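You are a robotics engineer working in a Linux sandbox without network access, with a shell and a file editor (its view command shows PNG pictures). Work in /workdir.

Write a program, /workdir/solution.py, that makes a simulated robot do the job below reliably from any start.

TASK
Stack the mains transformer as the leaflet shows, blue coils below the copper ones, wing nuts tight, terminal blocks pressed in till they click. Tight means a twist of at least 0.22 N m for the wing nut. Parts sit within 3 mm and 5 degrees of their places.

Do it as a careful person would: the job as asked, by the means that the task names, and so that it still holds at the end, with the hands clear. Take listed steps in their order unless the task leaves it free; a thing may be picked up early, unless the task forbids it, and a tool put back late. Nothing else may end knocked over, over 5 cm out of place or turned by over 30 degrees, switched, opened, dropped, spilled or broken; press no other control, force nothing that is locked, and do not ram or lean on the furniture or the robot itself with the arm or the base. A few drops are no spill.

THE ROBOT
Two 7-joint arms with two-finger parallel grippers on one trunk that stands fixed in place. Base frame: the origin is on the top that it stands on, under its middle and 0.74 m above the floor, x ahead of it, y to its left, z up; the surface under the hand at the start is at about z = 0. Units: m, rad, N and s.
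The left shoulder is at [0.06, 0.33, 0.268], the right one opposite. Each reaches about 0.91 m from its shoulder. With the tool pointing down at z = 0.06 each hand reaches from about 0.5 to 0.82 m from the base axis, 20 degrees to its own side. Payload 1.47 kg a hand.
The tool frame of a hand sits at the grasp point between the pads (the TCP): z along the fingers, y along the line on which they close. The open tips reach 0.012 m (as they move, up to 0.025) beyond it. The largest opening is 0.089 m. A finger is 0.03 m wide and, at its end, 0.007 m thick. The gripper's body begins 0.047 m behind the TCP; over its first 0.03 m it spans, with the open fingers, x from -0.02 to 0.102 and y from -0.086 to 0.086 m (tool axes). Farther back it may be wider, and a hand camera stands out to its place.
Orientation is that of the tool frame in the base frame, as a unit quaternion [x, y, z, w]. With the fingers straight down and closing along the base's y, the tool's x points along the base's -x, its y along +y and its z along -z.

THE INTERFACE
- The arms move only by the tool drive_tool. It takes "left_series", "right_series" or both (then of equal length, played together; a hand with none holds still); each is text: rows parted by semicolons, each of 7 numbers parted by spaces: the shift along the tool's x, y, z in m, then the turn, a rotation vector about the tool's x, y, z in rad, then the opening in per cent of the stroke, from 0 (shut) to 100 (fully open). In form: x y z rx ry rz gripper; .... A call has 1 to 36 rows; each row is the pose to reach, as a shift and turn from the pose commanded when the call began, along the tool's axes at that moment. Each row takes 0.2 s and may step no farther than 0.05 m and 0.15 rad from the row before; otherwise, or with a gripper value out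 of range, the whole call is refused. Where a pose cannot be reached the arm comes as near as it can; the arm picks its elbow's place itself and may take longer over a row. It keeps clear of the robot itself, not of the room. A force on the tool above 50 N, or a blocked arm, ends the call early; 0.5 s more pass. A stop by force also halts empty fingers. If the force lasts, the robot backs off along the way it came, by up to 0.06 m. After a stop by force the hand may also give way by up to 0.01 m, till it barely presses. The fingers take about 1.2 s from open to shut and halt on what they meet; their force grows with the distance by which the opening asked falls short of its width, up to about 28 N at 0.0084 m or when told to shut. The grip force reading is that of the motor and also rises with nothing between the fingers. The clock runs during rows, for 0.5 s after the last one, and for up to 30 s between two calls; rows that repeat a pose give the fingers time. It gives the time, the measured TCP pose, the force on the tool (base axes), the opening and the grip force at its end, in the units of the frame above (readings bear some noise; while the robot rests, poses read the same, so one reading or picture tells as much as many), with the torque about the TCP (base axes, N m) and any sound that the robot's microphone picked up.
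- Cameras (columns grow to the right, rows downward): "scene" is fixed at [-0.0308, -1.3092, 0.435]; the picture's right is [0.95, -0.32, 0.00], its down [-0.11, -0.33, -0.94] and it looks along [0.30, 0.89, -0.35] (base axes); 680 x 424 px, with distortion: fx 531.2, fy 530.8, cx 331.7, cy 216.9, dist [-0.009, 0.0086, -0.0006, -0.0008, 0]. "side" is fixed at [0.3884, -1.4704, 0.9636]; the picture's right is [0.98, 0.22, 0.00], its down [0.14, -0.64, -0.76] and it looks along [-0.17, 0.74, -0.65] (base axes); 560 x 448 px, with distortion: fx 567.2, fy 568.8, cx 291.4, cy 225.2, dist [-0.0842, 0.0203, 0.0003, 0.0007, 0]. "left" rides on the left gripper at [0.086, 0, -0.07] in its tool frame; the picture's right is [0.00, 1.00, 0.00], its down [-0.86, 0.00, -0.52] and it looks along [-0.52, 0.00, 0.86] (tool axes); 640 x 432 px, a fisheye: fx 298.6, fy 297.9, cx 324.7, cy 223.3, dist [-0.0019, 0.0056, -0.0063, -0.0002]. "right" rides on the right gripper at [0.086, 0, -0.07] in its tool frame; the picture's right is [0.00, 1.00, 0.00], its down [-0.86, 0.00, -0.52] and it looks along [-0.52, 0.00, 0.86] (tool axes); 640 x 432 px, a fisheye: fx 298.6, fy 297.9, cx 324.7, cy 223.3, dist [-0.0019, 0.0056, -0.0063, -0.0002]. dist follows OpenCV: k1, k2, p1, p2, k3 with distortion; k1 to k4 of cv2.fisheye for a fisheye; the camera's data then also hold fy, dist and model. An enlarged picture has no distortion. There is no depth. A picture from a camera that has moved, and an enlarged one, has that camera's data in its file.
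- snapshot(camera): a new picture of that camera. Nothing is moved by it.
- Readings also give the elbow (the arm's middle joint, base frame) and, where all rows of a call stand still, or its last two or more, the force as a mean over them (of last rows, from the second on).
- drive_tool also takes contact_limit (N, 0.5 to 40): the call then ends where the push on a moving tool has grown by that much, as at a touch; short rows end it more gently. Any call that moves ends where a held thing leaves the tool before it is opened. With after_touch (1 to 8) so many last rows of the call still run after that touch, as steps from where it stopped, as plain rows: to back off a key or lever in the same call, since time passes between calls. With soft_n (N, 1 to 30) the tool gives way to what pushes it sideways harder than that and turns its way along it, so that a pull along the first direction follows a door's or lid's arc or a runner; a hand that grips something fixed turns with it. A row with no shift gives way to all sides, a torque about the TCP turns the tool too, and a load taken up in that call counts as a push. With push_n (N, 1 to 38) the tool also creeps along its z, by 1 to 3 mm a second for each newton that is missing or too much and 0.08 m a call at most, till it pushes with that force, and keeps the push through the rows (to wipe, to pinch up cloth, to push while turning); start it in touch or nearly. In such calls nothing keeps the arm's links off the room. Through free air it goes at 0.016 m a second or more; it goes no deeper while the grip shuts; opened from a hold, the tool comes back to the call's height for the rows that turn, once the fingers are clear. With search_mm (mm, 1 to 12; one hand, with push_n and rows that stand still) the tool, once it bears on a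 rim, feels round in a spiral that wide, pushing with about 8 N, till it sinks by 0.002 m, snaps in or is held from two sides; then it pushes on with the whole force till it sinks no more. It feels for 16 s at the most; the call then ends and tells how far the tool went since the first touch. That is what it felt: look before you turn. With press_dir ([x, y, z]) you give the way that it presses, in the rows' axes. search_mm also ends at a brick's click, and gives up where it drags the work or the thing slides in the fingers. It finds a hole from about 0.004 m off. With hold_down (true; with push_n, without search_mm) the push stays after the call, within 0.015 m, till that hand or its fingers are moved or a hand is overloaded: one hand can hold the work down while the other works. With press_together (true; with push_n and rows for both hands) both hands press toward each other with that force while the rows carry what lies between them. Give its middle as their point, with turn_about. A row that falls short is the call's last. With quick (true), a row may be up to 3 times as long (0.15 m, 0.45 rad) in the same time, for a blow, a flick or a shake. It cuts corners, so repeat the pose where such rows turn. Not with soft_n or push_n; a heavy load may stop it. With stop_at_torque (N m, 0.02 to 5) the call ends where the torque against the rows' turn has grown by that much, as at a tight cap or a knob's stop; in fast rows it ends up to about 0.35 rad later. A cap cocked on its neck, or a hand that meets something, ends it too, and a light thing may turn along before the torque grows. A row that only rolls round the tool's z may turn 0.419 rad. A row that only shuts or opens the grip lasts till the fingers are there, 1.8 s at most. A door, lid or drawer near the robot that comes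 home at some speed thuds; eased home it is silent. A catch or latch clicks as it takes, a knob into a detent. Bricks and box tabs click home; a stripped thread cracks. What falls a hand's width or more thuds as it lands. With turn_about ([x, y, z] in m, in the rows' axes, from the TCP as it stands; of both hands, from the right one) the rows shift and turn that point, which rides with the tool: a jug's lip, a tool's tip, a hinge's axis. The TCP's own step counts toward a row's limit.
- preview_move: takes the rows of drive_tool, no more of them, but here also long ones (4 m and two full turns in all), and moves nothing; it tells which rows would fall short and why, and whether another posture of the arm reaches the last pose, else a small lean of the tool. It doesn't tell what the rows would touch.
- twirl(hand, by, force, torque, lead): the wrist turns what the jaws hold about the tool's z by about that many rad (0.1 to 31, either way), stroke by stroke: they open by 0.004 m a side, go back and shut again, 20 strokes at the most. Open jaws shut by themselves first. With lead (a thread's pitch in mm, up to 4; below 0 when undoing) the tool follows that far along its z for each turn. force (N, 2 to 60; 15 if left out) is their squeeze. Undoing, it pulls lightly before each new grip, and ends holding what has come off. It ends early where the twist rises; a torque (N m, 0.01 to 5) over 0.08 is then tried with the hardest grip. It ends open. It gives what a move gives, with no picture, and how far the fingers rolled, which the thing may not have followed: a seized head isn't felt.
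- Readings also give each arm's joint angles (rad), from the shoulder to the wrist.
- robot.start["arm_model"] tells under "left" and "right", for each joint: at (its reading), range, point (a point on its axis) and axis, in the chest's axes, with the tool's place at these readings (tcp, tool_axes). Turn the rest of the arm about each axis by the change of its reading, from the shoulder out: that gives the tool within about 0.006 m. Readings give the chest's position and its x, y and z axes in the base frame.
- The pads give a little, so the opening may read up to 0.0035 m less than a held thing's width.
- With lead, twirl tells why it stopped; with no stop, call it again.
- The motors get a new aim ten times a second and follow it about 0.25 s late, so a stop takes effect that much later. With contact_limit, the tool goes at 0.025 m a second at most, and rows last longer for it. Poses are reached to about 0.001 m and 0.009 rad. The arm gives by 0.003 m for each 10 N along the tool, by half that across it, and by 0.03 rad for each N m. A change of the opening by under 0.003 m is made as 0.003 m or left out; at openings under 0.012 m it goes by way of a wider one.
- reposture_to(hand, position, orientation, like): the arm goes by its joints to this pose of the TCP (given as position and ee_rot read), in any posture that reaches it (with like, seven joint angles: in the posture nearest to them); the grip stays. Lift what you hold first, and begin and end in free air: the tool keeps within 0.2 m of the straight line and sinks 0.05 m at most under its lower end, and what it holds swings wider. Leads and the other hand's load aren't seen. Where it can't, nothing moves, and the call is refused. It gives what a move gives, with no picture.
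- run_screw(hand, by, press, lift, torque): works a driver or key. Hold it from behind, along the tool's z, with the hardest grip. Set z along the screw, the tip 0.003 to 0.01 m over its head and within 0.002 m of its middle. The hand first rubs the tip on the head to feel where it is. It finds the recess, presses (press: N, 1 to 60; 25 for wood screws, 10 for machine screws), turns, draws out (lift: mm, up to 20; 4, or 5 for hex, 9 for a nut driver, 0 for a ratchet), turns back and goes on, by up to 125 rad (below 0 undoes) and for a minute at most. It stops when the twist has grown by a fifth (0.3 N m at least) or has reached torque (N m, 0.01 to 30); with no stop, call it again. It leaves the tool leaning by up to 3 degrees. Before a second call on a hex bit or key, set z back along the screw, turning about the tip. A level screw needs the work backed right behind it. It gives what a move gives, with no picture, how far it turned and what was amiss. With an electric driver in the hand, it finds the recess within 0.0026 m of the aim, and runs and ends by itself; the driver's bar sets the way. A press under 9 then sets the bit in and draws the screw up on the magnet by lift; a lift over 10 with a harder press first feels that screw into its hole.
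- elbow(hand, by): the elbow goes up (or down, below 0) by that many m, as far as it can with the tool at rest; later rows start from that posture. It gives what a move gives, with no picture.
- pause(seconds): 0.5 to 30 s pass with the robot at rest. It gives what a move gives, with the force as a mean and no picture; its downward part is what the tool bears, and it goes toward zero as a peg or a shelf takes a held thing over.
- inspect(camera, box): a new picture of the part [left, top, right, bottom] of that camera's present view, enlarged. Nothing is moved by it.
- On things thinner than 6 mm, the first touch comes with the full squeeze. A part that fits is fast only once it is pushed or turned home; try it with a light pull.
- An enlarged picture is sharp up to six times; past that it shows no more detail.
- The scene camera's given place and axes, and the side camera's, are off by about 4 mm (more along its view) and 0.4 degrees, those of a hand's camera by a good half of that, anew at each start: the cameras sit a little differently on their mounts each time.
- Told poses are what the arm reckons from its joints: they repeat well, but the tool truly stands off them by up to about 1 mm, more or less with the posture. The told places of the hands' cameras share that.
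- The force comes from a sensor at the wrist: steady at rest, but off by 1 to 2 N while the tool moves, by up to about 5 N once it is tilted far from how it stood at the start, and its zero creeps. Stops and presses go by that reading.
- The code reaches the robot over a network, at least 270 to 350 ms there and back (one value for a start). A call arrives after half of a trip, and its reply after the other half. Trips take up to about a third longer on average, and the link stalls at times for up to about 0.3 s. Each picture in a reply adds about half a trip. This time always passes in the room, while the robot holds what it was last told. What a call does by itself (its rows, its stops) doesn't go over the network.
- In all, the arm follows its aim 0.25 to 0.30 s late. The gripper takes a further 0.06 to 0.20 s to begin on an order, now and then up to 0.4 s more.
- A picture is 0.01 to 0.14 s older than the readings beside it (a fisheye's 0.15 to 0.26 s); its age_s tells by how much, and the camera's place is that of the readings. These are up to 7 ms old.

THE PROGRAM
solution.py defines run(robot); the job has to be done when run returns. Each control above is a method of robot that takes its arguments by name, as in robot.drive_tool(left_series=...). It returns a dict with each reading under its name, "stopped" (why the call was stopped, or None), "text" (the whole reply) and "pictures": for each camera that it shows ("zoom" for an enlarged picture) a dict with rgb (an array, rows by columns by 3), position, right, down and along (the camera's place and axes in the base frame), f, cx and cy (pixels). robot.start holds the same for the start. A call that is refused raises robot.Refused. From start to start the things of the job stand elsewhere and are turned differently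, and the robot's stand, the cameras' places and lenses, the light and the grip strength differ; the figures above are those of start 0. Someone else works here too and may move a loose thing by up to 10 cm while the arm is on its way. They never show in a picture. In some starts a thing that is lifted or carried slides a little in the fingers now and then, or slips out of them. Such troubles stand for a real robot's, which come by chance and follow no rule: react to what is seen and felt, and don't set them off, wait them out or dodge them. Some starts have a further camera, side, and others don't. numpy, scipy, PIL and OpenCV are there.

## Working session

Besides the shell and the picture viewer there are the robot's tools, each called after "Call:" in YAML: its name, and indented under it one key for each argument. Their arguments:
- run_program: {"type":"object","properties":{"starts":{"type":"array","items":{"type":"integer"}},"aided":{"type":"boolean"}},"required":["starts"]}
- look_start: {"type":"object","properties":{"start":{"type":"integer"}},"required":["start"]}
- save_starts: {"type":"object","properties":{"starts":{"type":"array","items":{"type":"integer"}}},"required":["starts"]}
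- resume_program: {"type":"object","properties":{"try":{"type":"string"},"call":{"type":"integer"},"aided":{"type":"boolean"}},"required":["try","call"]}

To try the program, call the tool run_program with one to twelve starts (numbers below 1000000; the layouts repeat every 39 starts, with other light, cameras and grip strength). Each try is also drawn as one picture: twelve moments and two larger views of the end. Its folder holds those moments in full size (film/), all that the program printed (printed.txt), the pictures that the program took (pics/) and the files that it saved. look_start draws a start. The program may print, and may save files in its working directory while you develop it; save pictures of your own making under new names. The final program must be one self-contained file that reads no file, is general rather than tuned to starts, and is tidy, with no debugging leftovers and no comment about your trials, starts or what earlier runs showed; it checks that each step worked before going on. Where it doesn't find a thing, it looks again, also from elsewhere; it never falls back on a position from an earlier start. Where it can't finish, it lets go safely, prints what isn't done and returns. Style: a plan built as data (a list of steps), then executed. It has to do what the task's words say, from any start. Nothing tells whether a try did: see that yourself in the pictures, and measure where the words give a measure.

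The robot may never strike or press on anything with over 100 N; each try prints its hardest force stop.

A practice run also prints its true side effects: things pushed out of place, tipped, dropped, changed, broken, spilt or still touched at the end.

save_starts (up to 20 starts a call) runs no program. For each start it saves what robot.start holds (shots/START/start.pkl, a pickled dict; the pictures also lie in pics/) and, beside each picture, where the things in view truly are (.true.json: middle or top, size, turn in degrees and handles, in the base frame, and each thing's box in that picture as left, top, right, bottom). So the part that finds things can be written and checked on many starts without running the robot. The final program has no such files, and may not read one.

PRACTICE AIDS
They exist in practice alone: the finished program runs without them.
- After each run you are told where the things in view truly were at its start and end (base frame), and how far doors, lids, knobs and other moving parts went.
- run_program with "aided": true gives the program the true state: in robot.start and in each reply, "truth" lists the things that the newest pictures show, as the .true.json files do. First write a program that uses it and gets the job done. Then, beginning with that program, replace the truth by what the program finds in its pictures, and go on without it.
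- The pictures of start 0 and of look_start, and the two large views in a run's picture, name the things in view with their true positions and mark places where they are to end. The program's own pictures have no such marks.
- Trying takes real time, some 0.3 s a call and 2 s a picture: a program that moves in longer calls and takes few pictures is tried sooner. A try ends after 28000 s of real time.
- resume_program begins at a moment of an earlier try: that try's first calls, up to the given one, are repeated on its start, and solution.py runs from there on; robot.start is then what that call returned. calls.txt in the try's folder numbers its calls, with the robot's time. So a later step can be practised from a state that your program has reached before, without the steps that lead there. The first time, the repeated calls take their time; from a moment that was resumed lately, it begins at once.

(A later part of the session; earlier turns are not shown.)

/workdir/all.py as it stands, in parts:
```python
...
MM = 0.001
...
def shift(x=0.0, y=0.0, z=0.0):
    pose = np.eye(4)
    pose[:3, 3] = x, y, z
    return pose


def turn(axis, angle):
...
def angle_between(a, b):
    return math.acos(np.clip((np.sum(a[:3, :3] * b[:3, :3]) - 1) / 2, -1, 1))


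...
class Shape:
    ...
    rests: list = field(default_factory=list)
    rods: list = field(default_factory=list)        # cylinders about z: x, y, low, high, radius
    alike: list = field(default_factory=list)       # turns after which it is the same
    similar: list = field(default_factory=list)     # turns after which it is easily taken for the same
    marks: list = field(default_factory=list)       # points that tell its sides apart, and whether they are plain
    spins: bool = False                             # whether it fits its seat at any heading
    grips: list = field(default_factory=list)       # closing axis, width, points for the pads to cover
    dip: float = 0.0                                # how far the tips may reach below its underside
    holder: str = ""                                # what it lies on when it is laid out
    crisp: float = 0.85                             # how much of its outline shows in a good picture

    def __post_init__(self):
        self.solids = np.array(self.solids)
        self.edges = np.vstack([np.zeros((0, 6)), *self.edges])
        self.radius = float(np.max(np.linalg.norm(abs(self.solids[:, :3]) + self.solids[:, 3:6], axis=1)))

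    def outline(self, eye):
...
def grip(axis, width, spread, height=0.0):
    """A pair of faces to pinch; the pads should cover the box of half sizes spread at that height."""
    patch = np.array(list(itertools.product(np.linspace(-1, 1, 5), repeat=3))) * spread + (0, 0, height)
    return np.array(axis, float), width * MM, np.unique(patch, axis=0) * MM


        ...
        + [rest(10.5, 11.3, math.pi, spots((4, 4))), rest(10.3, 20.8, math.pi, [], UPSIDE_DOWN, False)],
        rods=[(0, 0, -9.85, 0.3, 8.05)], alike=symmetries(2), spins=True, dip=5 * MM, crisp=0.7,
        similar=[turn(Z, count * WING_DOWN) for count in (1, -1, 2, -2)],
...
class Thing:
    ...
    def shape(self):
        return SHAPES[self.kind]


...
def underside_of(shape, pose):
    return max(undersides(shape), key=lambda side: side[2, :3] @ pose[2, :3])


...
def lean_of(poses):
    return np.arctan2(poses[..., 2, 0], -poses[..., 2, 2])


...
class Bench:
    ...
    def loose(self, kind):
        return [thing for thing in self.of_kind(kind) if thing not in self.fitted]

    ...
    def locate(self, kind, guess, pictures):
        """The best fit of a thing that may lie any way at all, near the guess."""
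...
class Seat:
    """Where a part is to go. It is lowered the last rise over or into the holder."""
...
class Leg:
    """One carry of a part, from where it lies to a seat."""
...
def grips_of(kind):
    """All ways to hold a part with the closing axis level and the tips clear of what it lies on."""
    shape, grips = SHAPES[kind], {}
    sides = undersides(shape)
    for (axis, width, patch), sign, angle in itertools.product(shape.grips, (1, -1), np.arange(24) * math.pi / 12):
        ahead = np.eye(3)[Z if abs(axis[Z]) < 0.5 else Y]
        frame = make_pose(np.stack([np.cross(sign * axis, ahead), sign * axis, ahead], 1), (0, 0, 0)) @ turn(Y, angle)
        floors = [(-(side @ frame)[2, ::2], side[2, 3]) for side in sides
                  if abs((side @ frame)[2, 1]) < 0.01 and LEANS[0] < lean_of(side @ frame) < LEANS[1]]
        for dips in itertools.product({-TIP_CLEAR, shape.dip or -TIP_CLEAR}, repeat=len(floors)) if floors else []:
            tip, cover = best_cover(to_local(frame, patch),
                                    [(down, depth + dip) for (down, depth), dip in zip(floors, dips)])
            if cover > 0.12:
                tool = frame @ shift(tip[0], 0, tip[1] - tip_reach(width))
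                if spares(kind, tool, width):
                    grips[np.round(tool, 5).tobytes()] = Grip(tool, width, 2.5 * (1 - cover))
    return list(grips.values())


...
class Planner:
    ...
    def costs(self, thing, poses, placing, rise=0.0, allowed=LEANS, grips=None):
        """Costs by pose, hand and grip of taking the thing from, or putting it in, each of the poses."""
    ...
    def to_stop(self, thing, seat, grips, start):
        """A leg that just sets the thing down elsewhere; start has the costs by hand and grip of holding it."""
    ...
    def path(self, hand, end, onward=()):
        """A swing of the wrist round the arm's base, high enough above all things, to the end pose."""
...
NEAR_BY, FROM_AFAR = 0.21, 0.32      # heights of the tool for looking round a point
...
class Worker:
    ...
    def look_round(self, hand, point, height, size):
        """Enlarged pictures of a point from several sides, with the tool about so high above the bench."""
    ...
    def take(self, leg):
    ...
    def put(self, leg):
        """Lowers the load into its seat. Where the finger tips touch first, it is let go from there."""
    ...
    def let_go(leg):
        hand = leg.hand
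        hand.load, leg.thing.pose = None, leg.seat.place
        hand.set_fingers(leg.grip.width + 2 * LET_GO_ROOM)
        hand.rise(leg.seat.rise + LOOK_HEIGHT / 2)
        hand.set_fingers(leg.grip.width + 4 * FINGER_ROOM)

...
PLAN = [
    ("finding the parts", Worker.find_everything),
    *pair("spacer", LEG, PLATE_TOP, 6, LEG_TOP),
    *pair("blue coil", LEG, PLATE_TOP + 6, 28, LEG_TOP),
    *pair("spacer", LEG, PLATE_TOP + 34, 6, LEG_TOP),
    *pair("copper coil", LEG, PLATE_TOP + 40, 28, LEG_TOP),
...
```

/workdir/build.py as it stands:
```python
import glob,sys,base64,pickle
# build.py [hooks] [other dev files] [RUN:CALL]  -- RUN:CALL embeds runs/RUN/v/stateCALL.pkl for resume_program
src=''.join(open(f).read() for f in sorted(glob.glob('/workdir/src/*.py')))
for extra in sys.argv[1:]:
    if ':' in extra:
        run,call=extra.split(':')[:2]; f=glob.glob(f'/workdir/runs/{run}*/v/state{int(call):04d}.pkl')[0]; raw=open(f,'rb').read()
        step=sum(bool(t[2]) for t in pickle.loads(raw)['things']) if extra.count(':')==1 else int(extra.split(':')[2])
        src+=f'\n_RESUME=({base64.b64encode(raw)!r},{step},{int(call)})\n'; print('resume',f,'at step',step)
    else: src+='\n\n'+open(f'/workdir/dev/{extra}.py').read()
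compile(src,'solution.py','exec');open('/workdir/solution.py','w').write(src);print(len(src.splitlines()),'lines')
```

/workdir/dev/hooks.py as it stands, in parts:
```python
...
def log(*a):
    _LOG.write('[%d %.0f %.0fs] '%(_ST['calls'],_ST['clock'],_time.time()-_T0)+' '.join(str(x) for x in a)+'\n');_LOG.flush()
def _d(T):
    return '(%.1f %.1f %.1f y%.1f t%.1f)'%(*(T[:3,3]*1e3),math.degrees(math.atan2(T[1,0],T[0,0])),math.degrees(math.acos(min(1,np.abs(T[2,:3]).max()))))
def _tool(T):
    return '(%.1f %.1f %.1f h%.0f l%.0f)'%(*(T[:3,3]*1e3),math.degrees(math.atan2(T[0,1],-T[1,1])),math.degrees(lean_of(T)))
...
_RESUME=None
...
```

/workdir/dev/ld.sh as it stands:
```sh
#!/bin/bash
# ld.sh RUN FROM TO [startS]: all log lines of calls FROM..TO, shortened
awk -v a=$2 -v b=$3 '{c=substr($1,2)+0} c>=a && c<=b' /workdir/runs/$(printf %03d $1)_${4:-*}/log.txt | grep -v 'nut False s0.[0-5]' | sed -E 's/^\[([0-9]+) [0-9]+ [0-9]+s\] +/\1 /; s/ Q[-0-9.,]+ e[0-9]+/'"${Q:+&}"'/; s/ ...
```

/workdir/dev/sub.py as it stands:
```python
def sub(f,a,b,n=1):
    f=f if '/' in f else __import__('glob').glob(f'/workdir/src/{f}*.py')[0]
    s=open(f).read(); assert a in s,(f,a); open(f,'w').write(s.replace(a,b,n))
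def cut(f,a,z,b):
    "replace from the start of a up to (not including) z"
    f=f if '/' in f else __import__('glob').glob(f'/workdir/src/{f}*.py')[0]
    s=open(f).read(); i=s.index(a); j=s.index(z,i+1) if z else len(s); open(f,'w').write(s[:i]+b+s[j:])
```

```bash
cd /workdir && cat > dev/exp_nut.py <<'E'
def _exp(w):
    b=w.bench;nut=b.loose('nut')[0];p=w.planner
    for k,lean in enumerate((0,0,15,-15,0,15,-15,0,30,-30)):
        grips=[g for g in grips_of('nut') if abs(math.degrees(lean_of(nut.pose@g.tool))-lean)<2]
        c=p.costs(nut,[nut.pose],False,grips=grips)[0];c[k%2]+=3
        if np.isinf(c.min()): log('no grip',lean);continue
        h,g=np.unravel_index(c.argmin(),c.shape);side=underside_of(nut.shape,nut.pose)
        T=shift(.44,-.19,0)@turn(Z,-1.0)@side
        T=min((shift(.44,-.19,0)@turn(Z,a)@side for a in np.arange(0,6.3,.2)),key=lambda T:angle_between(T,nut.pose))
        leg=Leg(nut,p.hands[h],grips[g],Seat(T),False)
        log('EXP',lean,leg.hand.name,'cost %.2f'%leg.grip.cost,_d(nut.pose),_tool(leg.start))
        try:
            w.take(leg);log('TAKEN op %.1f'%(leg.hand.opening*1e3));w.put(leg)
        except Trouble as e:
            if leg.hand.load: w.let_go(leg)
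            b.things.remove(nut)
            hand=leg.hand;pics=w.look_round(hand,nut.pose[:3,3],NEAR_BY,.12);nut=b.locate('nut',nut.pose,pics);b.things.append(nut)
            if abs(nut.pose[2,2])>.5:
                leg=p.to_stop(nut,leg.seat,grips_of('nut'),p.costs(nut,[nut.pose],False)[0]);log('upright now');break
_run0=run
def run(robot):
    PLAN[1:]=[('x',lambda w:None)]*(_RESUME[1]+(_RESUME[1]>16))+[('exp',_exp)]
    _run0(robot)
E
python3 build.py hooks few exp_nut 035_start7:766
```

```text
resume /workdir/runs/035_start7/v/state0766.pkl at step 15
2260 lines
```

Call:
resume_program:
  try: "035_start7"
  call: 766

```text
start 7: the program ran to its end; ended at 2170 s after 187 calls; force stops 0; side effects: none; picture: runs/036_start7/film.png
truly, at the start (base frame, m): transformer core middle [0.388, -0.074, 0.075], turned -169.0 degrees; iron yoke middle [0.437, 0.377, 0.012], turned -14.0 degrees; clamp bar middle [0.212, 0.041, 0.016], turned -103.0 degrees; fibre spacer middle [0.329, 0.146, 0.02], turned -91.0 degrees; primary coil middle [0.382, 0.283, 0.014], turned 37.0 degrees; fibre spacer middle [0.327, 0.062, 0.02], turned -91.0 degrees; secondary coil middle [0.187, -0.444, 0.014], turned 143.0 degrees; stud sleeve middle [0.448, -0.271, 0.057], turned -107.0 degrees; steel washer middle [0.324, -0.233, 0.02], turned -107.0 degrees; fibre spacer middle [0.413, 0.144, 0.02], turned -91.0 degrees; primary coil middle [0.195, 0.288, 0.014], turned 30.0 degrees; fibre spacer middle [0.411, 0.06, 0.02], turned -91.0 degrees; secondary coil middle [0.164, -0.168, 0.014], turned -177.0 degrees; stud sleeve middle [0.414, -0.386, 0.057], turned -107.0 degrees; steel washer middle [0.289, -0.348, 0.02], turned -107.0 degrees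; wing nut middle [0.295, -0.462, 0.008], turned 164.0 degrees
truly, at the end (base frame, m): transformer core middle [0.388, -0.074, 0.075], turned -169.0 degrees; iron yoke middle [0.389, -0.074, 0.116], turned 12.0 degrees; clamp bar middle [0.388, -0.074, 0.132], turned -169.0 degrees; fibre spacer middle [0.351, -0.082, 0.071], turned 101.0 degrees; primary coil middle [0.425, -0.066, 0.054], turned 102.0 degrees; fibre spacer middle [0.351, -0.082, 0.037], turned 102.0 degrees; secondary coil middle [0.351, -0.082, 0.088], turned -78.0 degrees; stud sleeve middle [0.468, -0.058, 0.081], turned -77.0 degrees; steel washer middle [0.468, -0.058, 0.137], turned -124.0 degrees; fibre spacer middle [0.426, -0.066, 0.071], turned -169.0 degrees; primary coil middle [0.351, -0.081, 0.054], turned -169.0 degrees; fibre spacer middle [0.426, -0.066, 0.037], turned -169.0 degrees; secondary coil middle [0.425, -0.067, 0.088], turned 12.0 degrees; stud sleeve middle [0.309, -0.09, 0.081], turned -50.0 degrees; steel washer middle [0.309, -0.089, 0.137], turned -58.0 degrees; wing nut middle [0.468, -0.058, 0.149], turned -40.0 degrees
resumed with ['arm_model', 'chest axes', 'chest position', 'clock', 'pictures', 'stopped', 'text'] []
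```

```bash
cd /workdir; Q=1 W=130 dev/ld.sh 36 0 2000 | grep -E 'EXP|TAKEN|TROUBLE|LOAD|LOCATE|elbow|upright|no grip|cl.: 2|g28|straight' | cut -c1-125| head -80
```

```text
768 EXP 0 left cost 1.55 (462.0 -175.8 8.0 y-60.0 t18.3) (457.6 -178.3 25.1 h30 l0)
775 . l 17 {'cl': 2} (457.1 -178.7 22.8 h30 l0) op 50.7 g0 F [-0.8, 0.1, 1.1] Tz 0.01 Q0.5,1.0,0.7,1.4,-0.6,1.0,1.8 e40 stop 
776 . l 2  (457.1 -179.3 24.3 h30 l-0) op 37.7 g28 F [-1.3, 0.6, 3.0] Tz 0.01 Q0.5,1.0,0.7,1.4,-0.6,1.0,1.8 e40  
777 . l 2  (457.2 -178.7 63.6 h30 l0) op 37.7 g28 F [-0.9, 0.1, 0.2] Tz 0.01 Q0.5,0.9,0.7,1.4,-0.6,1.1,1.7 e42  
777 TAKEN op 37.7
779 . l 4  (434.8 -192.5 35.6 h28 l-0) op 37.7 g28 F [-1.0, 0.0, 0.4] Tz 0.0 Q0.5,0.9,0.7,1.4,-0.6,1.0,1.8 e41  
780 LOAD nut held [ 0.24 -0.31  0.17] [ 0.15  0.16 -0.56]
781 . l 15 {'cl': 3} (434.9 -193.0 24.7 h27 l-0) op 37.7 g28 F [-0.9, 0.1, 0.9] Tz 0.0 Q0.5,1.0,0.6,1.4,-0.6,1.0,1.8 e40 stop
782 . l 3 {'cl': 3} (435.0 -193.1 24.7 h27 l-0) op 37.7 g28 F [-0.9, 0.2, 1.2] Tz 0.01 Q0.5,1.0,0.6,1.4,-0.6,1.0,1.8 e40 stop
786 EXP 0 right cost 1.55 (439.7 -190.3 8.0 y-61.7 t18.3) (435.3 -192.7 25.1 h28 l0)
795 . r 17 {'cl': 2} (436.1 -193.2 23.0 h28 l0) op 49.6 g0 F [-0.3, 0.8, 0.6] Tz 0.02 Q-0.0,0.2,0.4,2.5,-0.2,0.5,-0.0 e55 sto
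797 TAKEN op 38.1
800 LOAD nut held [ 0.21 -0.16  0.15] [-0.34  0.37  0.47]
805 EXP 15 left cost 1.97 (440.5 -189.9 8.0 y-62.4 t18.3) (441.3 -189.5 28.4 h28 l15)
814 . l 18 {'cl': 2} (441.1 -190.2 25.9 h28 l15) op 50.0 g0 F [-1.0, 0.1, 1.4] Tz -0.02 Q0.6,0.9,0.6,1.4,-0.9,1.1,2.0 e41 sto
815 . l 2  (440.7 -190.5 27.3 h28 l15) op 38.1 g28 F [-1.4, 0.8, 3.8] Tz -0.03 Q0.6,0.9,0.6,1.4,-0.9,1.1,2.0 e41  
816 . l 2  (440.6 -189.6 66.1 h28 l15) op 38.1 g28 F [-1.2, 0.0, 0.7] Tz -0.01 Q0.6,0.9,0.6,1.4,-0.8,1.1,1.9 e43  
816 TAKEN op 38.1
818 . l 4  (440.3 -190.1 39.2 h28 l15) op 38.1 g28 F [-1.3, 0.3, 0.7] Tz -0.03 Q0.6,0.9,0.6,1.4,-0.8,1.1,1.9 e41  
819 LOAD nut held [ 0.24 -0.2   0.23] [-0.06  0.01 -0.1 ]
820 . l 15 {'cl': 3} (440.4 -190.8 27.5 h28 l15) op 38.1 g28 F [-0.6, -0.2, 2.1] Tz -0.01 Q0.6,0.9,0.6,1.4,-0.8,1.1,2.0 e41  
821 . l 2 {'cl': 3} (440.3 -190.6 27.5 h28 l15) op 38.1 g28 F [-0.8, -0.9, 4.2] Tz -0.01 Q0.6,0.9,0.6,1.4,-0.8,1.1,2.0 e41  
825 EXP -15 right cost 1.97 (439.7 -191.2 8.0 y-62.1 t18.3) (440.5 -190.8 28.4 h-152 l-15)
834 . r 17 {'cl': 2} (440.8 -190.2 26.2 h-152 l-15) op 50.0 g0 F [-0.2, 0.9, 0.8] Tz -0.01 Q0.3,0.1,0.1,2.7,0.2,0.0,2.8 e55 s
835 . r 2  (441.8 -190.2 27.8 h-153 l-15) op 37.7 g28 F [-0.4, 0.8, 3.2] Tz 0.0 Q0.3,0.1,0.1,2.7,0.2,0.0,2.8 e55  
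836 . r 2  (440.9 -191.0 65.5 h-153 l-15) op 37.7 g28 F [-0.4, 0.8, 0.3] Tz 0.0 Q0.3,-0.0,0.1,2.7,0.2,0.2,2.9 e56  
836 TAKEN op 37.7
839 LOAD nut held [ 0.02 -0.13 -0.04] [-0.19  0.01  0.06]
840 . r 15 {'cl': 3} (441.6 -188.3 27.7 h-152 l-15) op 37.7 g28 F [-0.3, 0.9, 0.7] Tz 0.0 Q0.3,0.1,0.1,2.7,0.2,0.0,2.8 e55 st
844 EXP 0 left cost 1.55 (440.2 -189.2 8.0 y-62.3 t18.3) (435.8 -191.5 25.2 h28 l0)
853 . l 18 {'cl': 2} (435.2 -191.4 23.3 h28 l-0) op 49.2 g0 F [-0.8, 0.4, 1.0] Tz 0.01 Q0.5,0.9,0.6,1.4,-0.6,1.0,1.8 e41 stop
854 . l 2  (435.2 -191.6 24.4 h28 l-0) op 38.1 g28 F [-1.2, 0.8, 3.2] Tz 0.01 Q0.5,0.9,0.6,1.4,-0.6,1.0,1.8 e41  
855 TAKEN op 38.1
858 LOAD nut held [0.21 0.05 0.13] [-0.18  0.18  0.12]
864 EXP 15 right cost 1.97 (439.7 -190.3 8.0 y-62.1 t18.3) (440.5 -189.8 28.4 h28 l15)
868 . elbow r  {'hand': 'right', 'by': 0.2} (183.7 -645.9 360.5 h-69 l-0) op 62.2 g0 F [-0.2, 0.7, 0.4] Tz 0.02 Q-0.7,-0.5,-0
874 . r 17 {'cl': 2} (440.9 -189.9 26.0 h28 l15) op 50.0 g0 F [-0.3, 0.5, 0.6] Tz 0.0 Q0.2,0.1,0.1,2.7,0.2,0.0,-0.3 e55 stop 
875 . r 2  (441.3 -189.8 27.5 h28 l15) op 38.1 g28 F [-0.5, 1.3, 3.1] Tz -0.01 Q0.2,0.1,0.2,2.7,0.2,0.0,-0.3 e55  
876 . r 2  (440.2 -189.6 65.7 h28 l15) op 38.1 g28 F [-0.2, 0.7, -0.1] Tz -0.01 Q0.2,-0.0,0.1,2.7,0.2,0.2,-0.3 e56  
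876 TAKEN op 38.1
878 . r 4  (441.2 -189.2 39.4 h28 l15) op 38.1 g28 F [-0.2, 0.6, 0.2] Tz 0.0 Q0.2,0.1,0.1,2.7,0.2,0.1,-0.3 e55  
879 LOAD nut held [0.18 0.1  0.14] [-0.18  0.03  0.18]
880 . r 15 {'cl': 3} (441.5 -189.8 27.6 h28 l15) op 38.1 g28 F [-0.3, 0.5, 0.7] Tz -0.01 Q0.2,0.1,0.2,2.7,0.2,0.0,-0.3 e55 st
881 . r 3 {'cl': 3} (441.7 -189.7 27.5 h28 l15) op 38.1 g28 F [-0.7, 0.7, 2.8] Tz -0.01 Q0.2,0.1,0.2,2.7,0.2,0.0,-0.3 e55  
885 EXP -15 left cost 1.97 (440.9 -190.0 8.0 y-62.0 t18.3) (441.7 -189.6 28.4 h-152 l-15)
894 . l 17 {'cl': 2} (441.4 -190.2 25.9 h-152 l-15) op 50.0 g0 F [-0.5, 0.2, 1.2] Tz 0.01 Q0.6,0.9,0.6,1.4,-0.8,1.1,-1.2 e41 
896 . l 2  (440.7 -190.1 66.0 h-152 l-15) op 38.1 g28 F [-0.7, -0.1, 0.4] Tz -0.01 Q0.6,0.9,0.6,1.4,-0.8,1.1,-1.2 e43  
896 TAKEN op 38.1
899 LOAD nut held [0.07 0.32 0.04] [ 0.1   0.03 -0.35]
905 EXP 0 right cost 1.55 (440.2 -190.9 8.0 y-61.9 t18.3) (435.8 -193.2 25.2 h28 l0)
914 . r 18 {'cl': 2} (436.8 -193.2 23.0 h28 l0) op 50.3 g0 F [-0.4, 0.5, 0.9] Tz 0.02 Q0.1,0.2,0.2,2.5,-0.1,0.4,-0.1 e55 stop
916 TAKEN op 38.1
919 LOAD nut held [0.15 0.07 0.06] [-0.56  0.13  0.37]
924 EXP 30 left cost 2.12 (440.3 -190.0 8.0 y-62.1 t18.3) (435.0 -192.8 29.6 h28 l30)
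933 . l 18 {'cl': 2} (435.0 -193.9 27.2 h28 l30) op 49.2 g0 F [-0.9, -0.3, 1.4] Tz 0.0 Q0.8,0.9,0.5,1.4,-1.1,1.2,2.1 e40 stop
934 . l 2  (435.4 -194.5 29.2 h27 l30) op 15.5 g28 F [-0.9, -0.6, 1.6] Tz -0.03 Q0.8,0.9,0.5,1.4,-1.1,1.2,2.1 e40 stop 1 (lef
936 TROUBLE in take : the fingers did not close on the nut
940 . elbow l  {'hand': 'left', 'by': 0.2} (376.3 -103.2 209.9 h61 l0) op 49.6 g0 F [-0.8, 0.0, 0.4] Tz 0.01 Q0.5,0.3,0.4,1.8
949 LOCATE#61 nut guess (440.0 -190.6 8.0 y-62.3 t18.3) -> (435.0 -185.9 8.0 y-18.6 t18.3) slant 0 s0.82 4 views 9s None
949 no grip -30
950 . elbow l  {'hand': 'left', 'by': 0.2} (376.0 -102.7 209.7 h-163 l-9) op 49.6 g0 F [-1.0, 0.1, 0.7] Tz -0.01 Q0.4,0.3,0.7
```

```bash
cd /workdir && python3 - <<'E'
import sys; sys.path.insert(0,'dev')
from sub import *
sub('b','''    holder: str = ""  ''','''    least_cover: float = 0.12                       # the least share of those points that holds it
    holder: str = ""  ''')
sub('b','spins=True, dip=5 * MM, crisp=0.7,','spins=True, dip=5 * MM, least_cover=0.2, crisp=0.7,')
sub('f','if cover > 0.12:','if cover > shape.least_cover:')
E
python3 build.py hooks few
```

```text
2234 lines
```

Call:
run_program:
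  starts: [0,2,4,9,10,11,12,13,14,15]

```text
start 0: the program ran to its end; ended at 726 s after 313 calls; force stops 0; side effects: none; picture: runs/037_start0/film.png
truly, at the start (base frame, m): transformer core middle [0.422, -0.393, 0.075], turned 94.0 degrees; iron yoke middle [0.138, -0.065, 0.012], turned -20.0 degrees; clamp bar middle [0.186, -0.334, 0.016], turned -110.0 degrees; fibre spacer middle [0.337, -0.035, 0.02], turned -117.0 degrees; primary coil middle [0.51, 0.037, 0.014], turned 101.0 degrees; fibre spacer middle [0.299, -0.11, 0.02], turned -117.0 degrees; secondary coil middle [0.374, -0.798, 0.014], turned 50.0 degrees; stud sleeve middle [0.297, -0.556, 0.057], turned -99.0 degrees; steel washer middle [0.168, -0.535, 0.02], turned -99.0 degrees; fibre spacer middle [0.412, -0.073, 0.02], turned -117.0 degrees; primary coil middle [0.083, -0.224, 0.014], turned -27.0 degrees; fibre spacer middle [0.374, -0.148, 0.02], turned -117.0 degrees; secondary coil middle [0.167, -0.792, 0.014], turned -158.0 degrees; stud sleeve middle [0.277, -0.675, 0.057], turned -99.0 degrees; steel washer middle [0.149, -0.653, 0.02], turned -99.0 degrees; wing nut middle [0.281, -0.266, 0.008], turned -124.0 degrees
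truly, at the end (base frame, m): transformer core middle [0.422, -0.393, 0.075], turned 94.0 degrees; iron yoke middle [0.138, -0.065, 0.012], turned -20.0 degrees; clamp bar middle [0.186, -0.334, 0.016], turned -110.0 degrees; fibre spacer middle [0.337, -0.035, 0.02], turned -117.0 degrees; primary coil middle [0.51, 0.037, 0.014], turned 101.0 degrees; fibre spacer middle [0.425, -0.43, 0.037], turned 94.0 degrees; secondary coil middle [0.374, -0.798, 0.014], turned 50.0 degrees; stud sleeve middle [0.297, -0.556, 0.057], turned -99.0 degrees; steel washer middle [0.168, -0.535, 0.02], turned -99.0 degrees; fibre spacer middle [0.412, -0.073, 0.02], turned -117.0 degrees; primary coil middle [0.137, -0.147, 0.014], turned -33.0 degrees; fibre spacer middle [0.42, -0.354, 0.037], turned -86.0 degrees; secondary coil middle [0.167, -0.792, 0.014], turned -158.0 degrees; stud sleeve middle [0.277, -0.675, 0.057], turned -99.0 degrees; steel washer middle [0.149, -0.653, 0.02], turned -99.0 degrees; wing nut middle [0.28, -0.268, 0.008], turned -123.0 degrees
the spacer slipped from the fingers; looking for it
the fingers did not close on the blue coil; trying again
the blue coil is not where it was; looking for it
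Stopped: a blue coil is nowhere to be seen. Not done: blue coil, blue coil, spacer, spacer, copper coil, copper coil, yoke, sleeve, sleeve, bar, washer, washer, nut, nut, tightening the nuts, terminal, terminal.

start 2: the program did not end by itself; ended at 1520 s after 628 calls; force stops 0; side effects: none; picture: runs/037_start2/film.png
truly, at the start (base frame, m): transformer core middle [0.335, -0.024, 0.075], turned -91.0 degrees; iron yoke middle [0.183, 0.233, 0.012], turned 104.0 degrees; clamp bar middle [0.225, -0.063, 0.016], turned -109.0 degrees; fibre spacer middle [0.271, 0.226, 0.02], turned -91.0 degrees; primary coil middle [0.312, 0.361, 0.014], turned 99.0 degrees; fibre spacer middle [0.269, 0.142, 0.02], turned -91.0 degrees; secondary coil middle [0.57, -0.291, 0.014], turned -158.0 degrees; stud sleeve middle [0.39, -0.249, 0.057], turned -84.0 degrees; steel washer middle [0.261, -0.262, 0.02], turned -84.0 degrees; fibre spacer middle [0.355, 0.224, 0.02], turned -91.0 degrees; primary coil middle [0.45, 0.305, 0.014], turned 104.0 degrees; fibre spacer middle [0.353, 0.14, 0.02], turned -91.0 degrees; secondary coil middle [0.315, -0.472, 0.014], turned -47.0 degrees; stud sleeve middle [0.402, -0.369, 0.057], turned -84.0 degrees; steel washer middle [0.273, -0.382, 0.02], turned -84.0 degrees; wing nut middle [0.198, -0.213, 0.008], turned -20.0 degrees
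truly, at the end (base frame, m): transformer core middle [0.335, -0.024, 0.075], turned -91.0 degrees; iron yoke middle [0.335, -0.024, 0.116], turned -90.0 degrees; clamp bar middle [0.334, -0.025, 0.132], turned -90.0 degrees; fibre spacer middle [0.334, -0.062, 0.071], turned 89.0 degrees; primary coil middle [0.335, -0.062, 0.054], turned 0.0 degrees; fibre spacer middle [0.335, -0.062, 0.037], turned 89.0 degrees; secondary coil middle [0.336, 0.014, 0.088], turned -91.0 degrees; stud sleeve middle [0.336, 0.056, 0.081], turned -41.0 degrees; steel washer middle [0.336, 0.056, 0.137], turned -130.0 degrees; fibre spacer middle [0.336, 0.014, 0.071], turned -91.0 degrees; primary coil middle [0.336, 0.013, 0.054], turned 179.0 degrees; fibre spacer middle [0.336, 0.014, 0.037], turned -90.0 degrees; secondary coil middle [0.335, -0.062, 0.088], turned 89.0 degrees; stud sleeve middle [0.334, -0.106, 0.081], turned -22.0 degrees; steel washer middle [0.334, -0.105, 0.137], turned -22.0 degrees; wing nut middle [0.337, -0.204, 0.011], turned -25.0 degrees
the blue coil slipped from the fingers; looking for it
the spacer slipped from the fingers; looking for it
the copper coil slipped from the fingers; looking for it
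the copper coil slipped from the fingers; looking for it
the nut slipped from the fingers; looking for it

start 4: the program ran to its end; ended at 975 s after 406 calls; force stops 0; side effects: none; picture: runs/037_start4/film.png
truly, at the start (base frame, m): transformer core middle [0.328, -0.074, 0.075], turned -80.0 degrees; iron yoke middle [0.419, -0.131, 0.012], turned 85.0 degrees; clamp bar middle [0.195, -0.048, 0.016], turned -94.0 degrees; fibre spacer middle [0.332, 0.166, 0.02], turned -88.0 degrees; primary coil middle [0.117, 0.164, 0.014], turned 4.0 degrees; fibre spacer middle [0.336, 0.082, 0.02], turned -88.0 degrees; secondary coil middle [0.112, -0.415, 0.014], turned -77.0 degrees; stud sleeve middle [0.403, -0.269, 0.057], turned -91.0 degrees; steel washer middle [0.274, -0.266, 0.02], turned -91.0 degrees; fibre spacer middle [0.416, 0.17, 0.02], turned -88.0 degrees; primary coil middle [0.482, 0.296, 0.014], turned -38.0 degrees; fibre spacer middle [0.42, 0.086, 0.02], turned -88.0 degrees; secondary coil middle [0.079, -0.228, 0.014], turned -83.0 degrees; stud sleeve middle [0.401, -0.389, 0.057], turned -91.0 degrees; steel washer middle [0.271, -0.386, 0.02], turned -91.0 degrees; wing nut middle [0.142, -0.177, 0.008], turned -85.0 degrees
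truly, at the end (base frame, m): transformer core middle [0.328, -0.074, 0.075], turned -80.0 degrees; iron yoke middle [0.419, -0.131, 0.012], turned 85.0 degrees; clamp bar middle [0.195, -0.048, 0.016], turned -94.0 degrees; fibre spacer middle [0.321, -0.037, 0.071], turned -80.0 degrees; primary coil middle [0.321, -0.037, 0.054], turned -170.0 degrees; fibre spacer middle [0.321, -0.036, 0.037], turned -80.0 degrees; secondary coil middle [0.112, -0.415, 0.014], turned -77.0 degrees; stud sleeve middle [0.403, -0.269, 0.057], turned -91.0 degrees; fibre spacer middle [0.335, -0.112, 0.071], turned -80.0 degrees; primary coil middle [0.335, -0.112, 0.054], turned -170.0 degrees; fibre spacer middle [0.334, -0.111, 0.037], turned -170.0 degrees; secondary coil middle [0.077, -0.239, 0.014], turned -119.0 degrees; stud sleeve middle [0.401, -0.389, 0.057], turned -91.0 degrees; steel washer middle [0.271, -0.386, 0.02], turned -91.0 degrees; wing nut middle [0.142, -0.177, 0.008], turned -85.0 degrees; wing nut middle [0.421, -0.486, 0.008], turned 20.0 degrees
the spacer slipped from the fingers; looking for it
the fingers did not close on the copper coil; trying again
the fingers did not close on the copper coil; trying again
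the fingers did not close on the copper coil; trying again
the copper coil lies a little differently; trying again
the fingers did not close on the copper coil; trying again
the copper coil lies a little differently; trying again
Stopped: the copper coil did not get to its place. Not done: copper coil, copper coil, yoke, sleeve, sleeve, bar, washer, washer, nut, nut, tightening the nuts, terminal, terminal.

start 9: the program ran to its end; ended at 2005 s after 949 calls; force stops 0; side effects: none; picture: runs/037_start9/film.png
truly, at the start (base frame, m): transformer core middle [0.374, -0.289, 0.075], turned -134.0 degrees; iron yoke middle [0.398, 0.145, 0.012], turned 135.0 degrees; clamp bar middle [0.213, -0.306, 0.016], turned -88.0 degrees; fibre spacer middle [0.373, 0.029, 0.02], turned -98.0 degrees; primary coil middle [0.258, 0.152, 0.014], turned -14.0 degrees; fibre spacer middle [0.362, -0.054, 0.02], turned -98.0 degrees; secondary coil middle [0.118, -0.483, 0.014], turned -135.0 degrees; stud sleeve middle [0.452, -0.492, 0.057], turned -111.0 degrees; steel washer middle [0.33, -0.447, 0.02], turned -111.0 degrees; fibre spacer middle [0.456, 0.018, 0.02], turned -98.0 degrees; primary coil middle [0.14, -0.069, 0.014], turned -121.0 degrees; fibre spacer middle [0.445, -0.065, 0.02], turned -98.0 degrees; secondary coil middle [0.397, -0.698, 0.014], turned 136.0 degrees; stud sleeve middle [0.41, -0.605, 0.057], turned -111.0 degrees; steel washer middle [0.288, -0.559, 0.02], turned -111.0 degrees; wing nut middle [0.168, -0.137, 0.008], turned -157.0 degrees
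truly, at the end (base frame, m): transformer core middle [0.374, -0.289, 0.075], turned -134.0 degrees; iron yoke middle [0.371, -0.292, 0.116], turned 48.0 degrees; clamp bar middle [0.375, -0.289, 0.132], turned -134.0 degrees; fibre spacer middle [0.348, -0.316, 0.071], turned 46.0 degrees; primary coil middle [0.348, -0.316, 0.054], turned 136.0 degrees; fibre spacer middle [0.348, -0.316, 0.037], turned 46.0 degrees; secondary coil middle [0.4, -0.262, 0.088], turned -133.0 degrees; stud sleeve middle [0.431, -0.23, 0.081], turned 9.0 degrees; steel washer middle [0.43, -0.23, 0.137], turned -33.0 degrees; fibre spacer middle [0.4, -0.261, 0.071], turned -134.0 degrees; primary coil middle [0.401, -0.262, 0.054], turned -44.0 degrees; fibre spacer middle [0.4, -0.262, 0.037], turned -44.0 degrees; secondary coil middle [0.348, -0.316, 0.088], turned -134.0 degrees; stud sleeve middle [0.317, -0.348, 0.081], turned -111.0 degrees; steel washer middle [0.318, -0.347, 0.137], turned -107.0 degrees; wing nut middle [0.445, -0.745, 0.008], turned 67.0 degrees
the fingers did not close on the blue coil; trying again
the blue coil is not where it was; looking for it
the copper coil slipped from the fingers; looking for it
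the copper coil stops short of its seat; trying again
the sleeve stops short of its seat; trying again
the sleeve stops short of its seat; trying again
the right arm finds no way there; trying again
the sleeve stops short of its seat; trying again
the sleeve stops short of its seat; trying again
the sleeve is not seen in the fingers; trying again
the sleeve is not seen where it was put; looking for it
the sleeve stops short of its seat; trying again
the sleeve stops short of its seat; trying again
the nut is not seen in the fingers; trying again
the nut is not seen in the fingers; trying again
the nut is not seen in the fingers; trying again
the nut is not seen in the fingers; trying again
the nut is not seen in the fingers; trying again
Stopped: the nut cannot be set down. Not done: nut, nut, tightening the nuts, terminal, terminal.

start 10: the program ran to its end; ended at 2116 s after 890 calls; force stops 0; side effects: none; picture: runs/037_start10/film.png
truly, at the start (base frame, m): transformer core middle [0.36, -0.135, 0.075], turned 80.0 degrees; iron yoke middle [0.451, 0.183, 0.012], turned 159.0 degrees; clamp bar middle [0.231, -0.164, 0.016], turned -80.0 degrees; fibre spacer middle [0.256, 0.109, 0.02], turned -88.0 degrees; primary coil middle [0.121, 0.042, 0.014], turned 147.0 degrees; fibre spacer middle [0.26, 0.025, 0.02], turned -88.0 degrees; secondary coil middle [0.104, -0.501, 0.014], turned 156.0 degrees; stud sleeve middle [0.385, -0.34, 0.057], turned -90.0 degrees; steel washer middle [0.255, -0.34, 0.02], turned -90.0 degrees; fibre spacer middle [0.34, 0.112, 0.02], turned -88.0 degrees; primary coil middle [0.336, 0.293, 0.014], turned -61.0 degrees; fibre spacer middle [0.344, 0.029, 0.02], turned -88.0 degrees; secondary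 coil middle [0.219, -0.566, 0.014], turned -66.0 degrees; stud sleeve middle [0.385, -0.46, 0.057], turned -90.0 degrees; steel washer middle [0.255, -0.46, 0.02], turned -90.0 degrees; wing nut middle [0.471, -0.392, 0.008], turned 161.0 degrees
truly, at the end (base frame, m): transformer core middle [0.36, -0.135, 0.075], turned 80.0 degrees; iron yoke middle [0.36, -0.136, 0.115], turned 80.0 degrees; clamp bar middle [0.36, -0.136, 0.131], turned -100.0 degrees; fibre spacer middle [0.354, -0.172, 0.071], turned 80.0 degrees; primary coil middle [0.368, -0.097, 0.054], turned 170.0 degrees; fibre spacer middle [0.354, -0.173, 0.037], turned -100.0 degrees; secondary coil middle [0.367, -0.098, 0.088], turned 80.0 degrees; stud sleeve middle [0.375, -0.056, 0.081], turned -41.0 degrees; steel washer middle [0.375, -0.055, 0.137], turned -55.0 degrees; fibre spacer middle [0.367, -0.098, 0.071], turned -100.0 degrees; primary coil middle [0.354, -0.172, 0.054], turned 170.0 degrees; fibre spacer middle [0.368, -0.097, 0.037], turned -100.0 degrees; secondary coil middle [0.354, -0.172, 0.088], turned 79.0 degrees; stud sleeve middle [0.345, -0.215, 0.081], turned -51.0 degrees; steel washer middle [0.346, -0.214, 0.137], turned -51.0 degrees; wing nut middle [0.346, -0.215, 0.149], turned 163.0 degrees
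the right arm finds no way there; trying again
the right arm finds no way there; trying again
the terminal lies a little differently; trying again
the terminal lies a little differently; trying again

start 11: the program ran to its end; ended at 2272 s after 1014 calls; force stops 0; side effects: none; picture: runs/037_start11/film.png
truly, at the start (base frame, m): transformer core middle [0.319, -0.038, 0.075], turned -83.0 degrees; iron yoke middle [0.426, 0.208, 0.012], turned 79.0 degrees; clamp bar middle [0.209, -0.016, 0.016], turned -83.0 degrees; fibre spacer middle [0.227, 0.219, 0.02], turned -91.0 degrees; primary coil middle [0.35, 0.365, 0.014], turned 39.0 degrees; fibre spacer middle [0.226, 0.135, 0.02], turned -91.0 degrees; secondary coil middle [0.082, -0.193, 0.014], turned 127.0 degrees; stud sleeve middle [0.385, -0.203, 0.057], turned -83.0 degrees; steel washer middle [0.257, -0.22, 0.02], turned -83.0 degrees; fibre spacer middle [0.311, 0.218, 0.02], turned -91.0 degrees; primary coil middle [0.427, -0.018, 0.014], turned 65.0 degrees; fibre spacer middle [0.31, 0.134, 0.02], turned -91.0 degrees; secondary coil middle [0.459, -0.439, 0.014], turned 23.0 degrees; stud sleeve middle [0.401, -0.322, 0.057], turned -83.0 degrees; steel washer middle [0.272, -0.339, 0.02], turned -83.0 degrees; wing nut middle [0.248, -0.451, 0.008], turned -91.0 degrees
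truly, at the end (base frame, m): transformer core middle [0.319, -0.038, 0.075], turned -83.0 degrees; iron yoke middle [0.32, -0.037, 0.115], turned 97.0 degrees; clamp bar middle [0.32, -0.038, 0.131], turned -83.0 degrees; fibre spacer middle [0.324, -0.075, 0.071], turned 97.0 degrees; primary coil middle [0.324, -0.076, 0.054], turned -83.0 degrees; fibre spacer middle [0.324, -0.075, 0.037], turned 97.0 degrees; secondary coil middle [0.315, 0.0, 0.088], turned 7.0 degrees; stud sleeve middle [0.309, 0.042, 0.081], turned -76.0 degrees; steel washer middle [0.31, 0.042, 0.137], turned -134.0 degrees; fibre spacer middle [0.315, 0.0, 0.071], turned -83.0 degrees; primary coil middle [0.315, 0.0, 0.054], turned 97.0 degrees; fibre spacer middle [0.315, -0.001, 0.037], turned -83.0 degrees; secondary coil middle [0.325, -0.076, 0.088], turned 97.0 degrees; stud sleeve middle [0.33, -0.119, 0.081], turned 0.0 degrees; steel washer middle [0.329, -0.118, 0.137], turned -43.0 degrees; wing nut middle [0.309, 0.042, 0.149], turned -90.0 degrees
the sleeve stops short of its seat; trying again
the sleeve stops short of its seat; trying again
the right arm finds no way there; trying again
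the sleeve is not seen where it was put; looking for it
the right arm finds no way there; trying again
the core is not seen where it was; trying again

start 12: the program ran to its end; ended at 1712 s after 763 calls; force stops 0; side effects: none; picture: runs/037_start12/film.png
truly, at the start (base frame, m): transformer core middle [0.377, -0.283, 0.075], turned 167.0 degrees; iron yoke middle [0.425, -0.087, 0.012], turned 103.0 degrees; clamp bar middle [0.202, -0.248, 0.016], turned -85.0 degrees; fibre spacer middle [0.249, -0.014, 0.02], turned -89.0 degrees; primary coil middle [0.098, -0.131, 0.014], turned 140.0 degrees; fibre spacer middle [0.251, -0.098, 0.02], turned -89.0 degrees; secondary coil middle [0.272, -0.617, 0.014], turned -69.0 degrees; stud sleeve middle [0.359, -0.403, 0.057], turned -86.0 degrees; steel washer middle [0.229, -0.412, 0.02], turned -86.0 degrees; fibre spacer middle [0.333, -0.012, 0.02], turned -89.0 degrees; primary coil middle [0.516, 0.069, 0.014], turned 104.0 degrees; fibre spacer middle [0.335, -0.096, 0.02], turned -89.0 degrees; secondary coil middle [0.123, -0.564, 0.014], turned -52.0 degrees; stud sleeve middle [0.367, -0.523, 0.057], turned -86.0 degrees; steel washer middle [0.237, -0.531, 0.02], turned -86.0 degrees; wing nut middle [0.442, -0.562, 0.008], turned 39.0 degrees
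truly, at the end (base frame, m): transformer core middle [0.377, -0.283, 0.075], turned 167.0 degrees; iron yoke middle [0.377, -0.283, 0.116], turned -13.0 degrees; clamp bar middle [0.377, -0.281, 0.149], turned 167.0 degrees; fibre spacer middle [0.414, -0.292, 0.071], turned 167.0 degrees; primary coil middle [0.34, -0.275, 0.054], turned -13.0 degrees; fibre spacer middle [0.414, -0.291, 0.037], turned 167.0 degrees; secondary coil middle [0.34, -0.275, 0.088], turned -13.0 degrees; stud sleeve middle [0.298, -0.266, 0.081], turned -53.0 degrees; steel washer middle [0.229, -0.411, 0.02], turned -86.0 degrees; fibre spacer middle [0.34, -0.275, 0.071], turned 167.0 degrees; primary coil middle [0.414, -0.292, 0.054], turned 77.0 degrees; fibre spacer middle [0.339, -0.274, 0.037], turned 167.0 degrees; secondary coil middle [0.414, -0.292, 0.088], turned -103.0 degrees; stud sleeve middle [0.456, -0.301, 0.081], turned -18.0 degrees; steel washer middle [0.237, -0.531, 0.02], turned -86.0 degrees; wing nut middle [0.442, -0.562, 0.008], turned 39.0 degrees
the fingers did not close on the blue coil; trying again
the blue coil is not where it was; looking for it
the sleeve stops short of its seat; trying again
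the sleeve stops short of its seat; trying again
the core is not seen where it was; trying again
the core is not seen where it was; trying again
the bar slipped from the fingers; looking for it
the bar slipped from the fingers; looking for it
Stopped: a bar is nowhere to be seen. Not done: bar, washer, washer, nut, nut, tightening the nuts, terminal, terminal.

start 13: the program ran to its end; ended at 1265 s after 556 calls; force stops 0; side effects: none; picture: runs/037_start13/film.png
truly, at the start (base frame, m): transformer core middle [0.37, -0.083, 0.075], turned 7.0 degrees; iron yoke middle [0.451, 0.031, 0.012], turned 33.0 degrees; clamp bar middle [0.224, -0.066, 0.016], turned -94.0 degrees; fibre spacer middle [0.268, 0.207, 0.02], turned -98.0 degrees; primary coil middle [0.142, 0.203, 0.014], turned -127.0 degrees; fibre spacer middle [0.256, 0.123, 0.02], turned -98.0 degrees; secondary coil middle [0.148, -0.418, 0.014], turned 134.0 degrees; stud sleeve middle [0.442, -0.277, 0.057], turned -93.0 degrees; steel washer middle [0.312, -0.269, 0.02], turned -93.0 degrees; fibre spacer middle [0.351, 0.195, 0.02], turned -98.0 degrees; primary coil middle [0.442, 0.223, 0.014], turned 34.0 degrees; fibre spacer middle [0.339, 0.111, 0.02], turned -98.0 degrees; secondary coil middle [0.142, -0.219, 0.014], turned 146.0 degrees; stud sleeve middle [0.435, -0.396, 0.057], turned -93.0 degrees; steel washer middle [0.305, -0.389, 0.02], turned -93.0 degrees; wing nut middle [0.152, 0.014, 0.008], turned -21.0 degrees
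truly, at the end (base frame, m): transformer core middle [0.37, -0.083, 0.075], turned 7.0 degrees; iron yoke middle [0.371, -0.083, 0.116], turned 7.0 degrees; clamp bar middle [0.224, -0.066, 0.016], turned -94.0 degrees; fibre spacer middle [0.332, -0.087, 0.071], turned 7.0 degrees; primary coil middle [0.333, -0.088, 0.054], turned 7.0 degrees; fibre spacer middle [0.333, -0.087, 0.037], turned 7.0 degrees; secondary coil middle [0.333, -0.088, 0.088], turned -173.0 degrees; stud sleeve middle [0.475, 0.071, 0.007], turned -44.0 degrees; steel washer middle [0.312, -0.269, 0.02], turned -93.0 degrees; fibre spacer middle [0.408, -0.078, 0.071], turned -173.0 degrees; primary coil middle [0.409, -0.079, 0.054], turned 7.0 degrees; fibre spacer middle [0.407, -0.079, 0.037], turned -173.0 degrees; secondary coil middle [0.408, -0.078, 0.088], turned 97.0 degrees; stud sleeve middle [0.435, -0.396, 0.057], turned -93.0 degrees; steel washer middle [0.305, -0.389, 0.02], turned -93.0 degrees; wing nut middle [0.152, 0.014, 0.008], turned -21.0 degrees
the spacer stops short of its seat; trying again
the blue coil slipped from the fingers; looking for it
the sleeve stops short of its seat; trying again
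the sleeve stops short of its seat; trying again
the sleeve is not seen where it was put; looking for it
Stopped: no hand can take the sleeve to its place. Not done: sleeve, sleeve, bar, washer, washer, nut, nut, tightening the nuts, terminal, terminal.

start 14: the program ran to its end; ended at 1889 s after 878 calls; force stops 0; side effects: none; picture: runs/037_start14/film.png
truly, at the start (base frame, m): transformer core middle [0.33, -0.188, 0.075], turned -88.0 degrees; iron yoke middle [0.114, 0.034, 0.012], turned -126.0 degrees; clamp bar middle [0.218, -0.124, 0.016], turned -86.0 degrees; fibre spacer middle [0.268, 0.115, 0.02], turned -77.0 degrees; primary coil middle [0.592, 0.071, 0.014], turned -49.0 degrees; fibre spacer middle [0.288, 0.033, 0.02], turned -77.0 degrees; secondary coil middle [0.532, -0.497, 0.014], turned -140.0 degrees; stud sleeve middle [0.389, -0.339, 0.057], turned -89.0 degrees; steel washer middle [0.259, -0.341, 0.02], turned -89.0 degrees; fibre spacer middle [0.35, 0.134, 0.02], turned -77.0 degrees; primary coil middle [0.262, 0.216, 0.014], turned 10.0 degrees; fibre spacer middle [0.369, 0.053, 0.02], turned -77.0 degrees; secondary coil middle [0.15, -0.555, 0.014], turned -101.0 degrees; stud sleeve middle [0.391, -0.459, 0.057], turned -89.0 degrees; steel washer middle [0.261, -0.461, 0.02], turned -89.0 degrees; wing nut middle [0.409, -0.053, 0.008], turned 69.0 degrees
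truly, at the end (base frame, m): transformer core middle [0.33, -0.188, 0.075], turned -88.0 degrees; iron yoke middle [0.33, -0.188, 0.115], turned -88.0 degrees; clamp bar middle [0.33, -0.189, 0.131], turned -88.0 degrees; fibre spacer middle [0.329, -0.15, 0.071], turned -88.0 degrees; primary coil middle [0.329, -0.15, 0.054], turned -88.0 degrees; fibre spacer middle [0.329, -0.15, 0.037], turned 2.0 degrees; secondary coil middle [0.329, -0.15, 0.088], turned 2.0 degrees; stud sleeve middle [0.327, -0.107, 0.081], turned -41.0 degrees; steel washer middle [0.327, -0.107, 0.137], turned -41.0 degrees; fibre spacer middle [0.332, -0.227, 0.071], turned -88.0 degrees; primary coil middle [0.332, -0.226, 0.054], turned -178.0 degrees; fibre spacer middle [0.331, -0.226, 0.037], turned -88.0 degrees; secondary coil middle [0.332, -0.226, 0.088], turned 2.0 degrees; stud sleeve middle [0.333, -0.269, 0.081], turned -53.0 degrees; steel washer middle [0.333, -0.269, 0.137], turned -51.0 degrees; wing nut middle [0.327, -0.107, 0.149], turned -7.0 degrees
the terminal lies a little differently; trying again

start 15: the program ran to its end; ended at 1202 s after 534 calls; force stops 0; side effects: none; picture: runs/037_start15/film.png
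truly, at the start (base frame, m): transformer core middle [0.335, -0.077, 0.075], turned 81.0 degrees; iron yoke middle [0.436, 0.222, 0.012], turned 134.0 degrees; clamp bar middle [0.196, -0.095, 0.016], turned -64.0 degrees; fibre spacer middle [0.249, 0.189, 0.02], turned -82.0 degrees; primary coil middle [0.386, 0.34, 0.014], turned -34.0 degrees; fibre spacer middle [0.26, 0.106, 0.02], turned -82.0 degrees; secondary coil middle [0.464, -0.374, 0.014], turned 158.0 degrees; stud sleeve middle [0.385, -0.24, 0.057], turned -90.0 degrees; steel washer middle [0.255, -0.24, 0.02], turned -90.0 degrees; fibre spacer middle [0.332, 0.201, 0.02], turned -82.0 degrees; primary coil middle [0.159, 0.117, 0.014], turned -171.0 degrees; fibre spacer middle [0.344, 0.117, 0.02], turned -82.0 degrees; secondary coil middle [0.476, -0.465, 0.014], turned 170.0 degrees; stud sleeve middle [0.385, -0.36, 0.057], turned -90.0 degrees; steel washer middle [0.255, -0.36, 0.02], turned -90.0 degrees; wing nut middle [0.201, -0.383, 0.008], turned 47.0 degrees
truly, at the end (base frame, m): transformer core middle [0.335, -0.077, 0.075], turned 81.0 degrees; iron yoke middle [0.335, -0.076, 0.116], turned 81.0 degrees; clamp bar middle [0.334, -0.077, 0.132], turned -99.0 degrees; fibre spacer middle [0.328, -0.114, 0.071], turned 81.0 degrees; primary coil middle [0.328, -0.115, 0.054], turned -99.0 degrees; fibre spacer middle [0.329, -0.114, 0.037], turned -99.0 degrees; secondary coil middle [0.341, -0.039, 0.088], turned -99.0 degrees; stud sleeve middle [0.347, 0.003, 0.081], turned -61.0 degrees; steel washer middle [0.347, 0.003, 0.137], turned -120.0 degrees; fibre spacer middle [0.341, -0.039, 0.071], turned -99.0 degrees; primary coil middle [0.341, -0.039, 0.054],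 turned -99.0 degrees; fibre spacer middle [0.341, -0.039, 0.037], turned -99.0 degrees; secondary coil middle [0.329, -0.114, 0.088], turned -99.0 degrees; stud sleeve middle [0.321, -0.157, 0.081], turned -57.0 degrees; steel washer middle [0.321, -0.158, 0.137], turned -34.0 degrees; wing nut middle [0.201, -0.383, 0.008], turned 47.0 degrees
the yoke slipped from the fingers; looking for it
Stopped: no hand can take the nut to its place. Not done: nut, nut, tightening the nuts, terminal, terminal.
```

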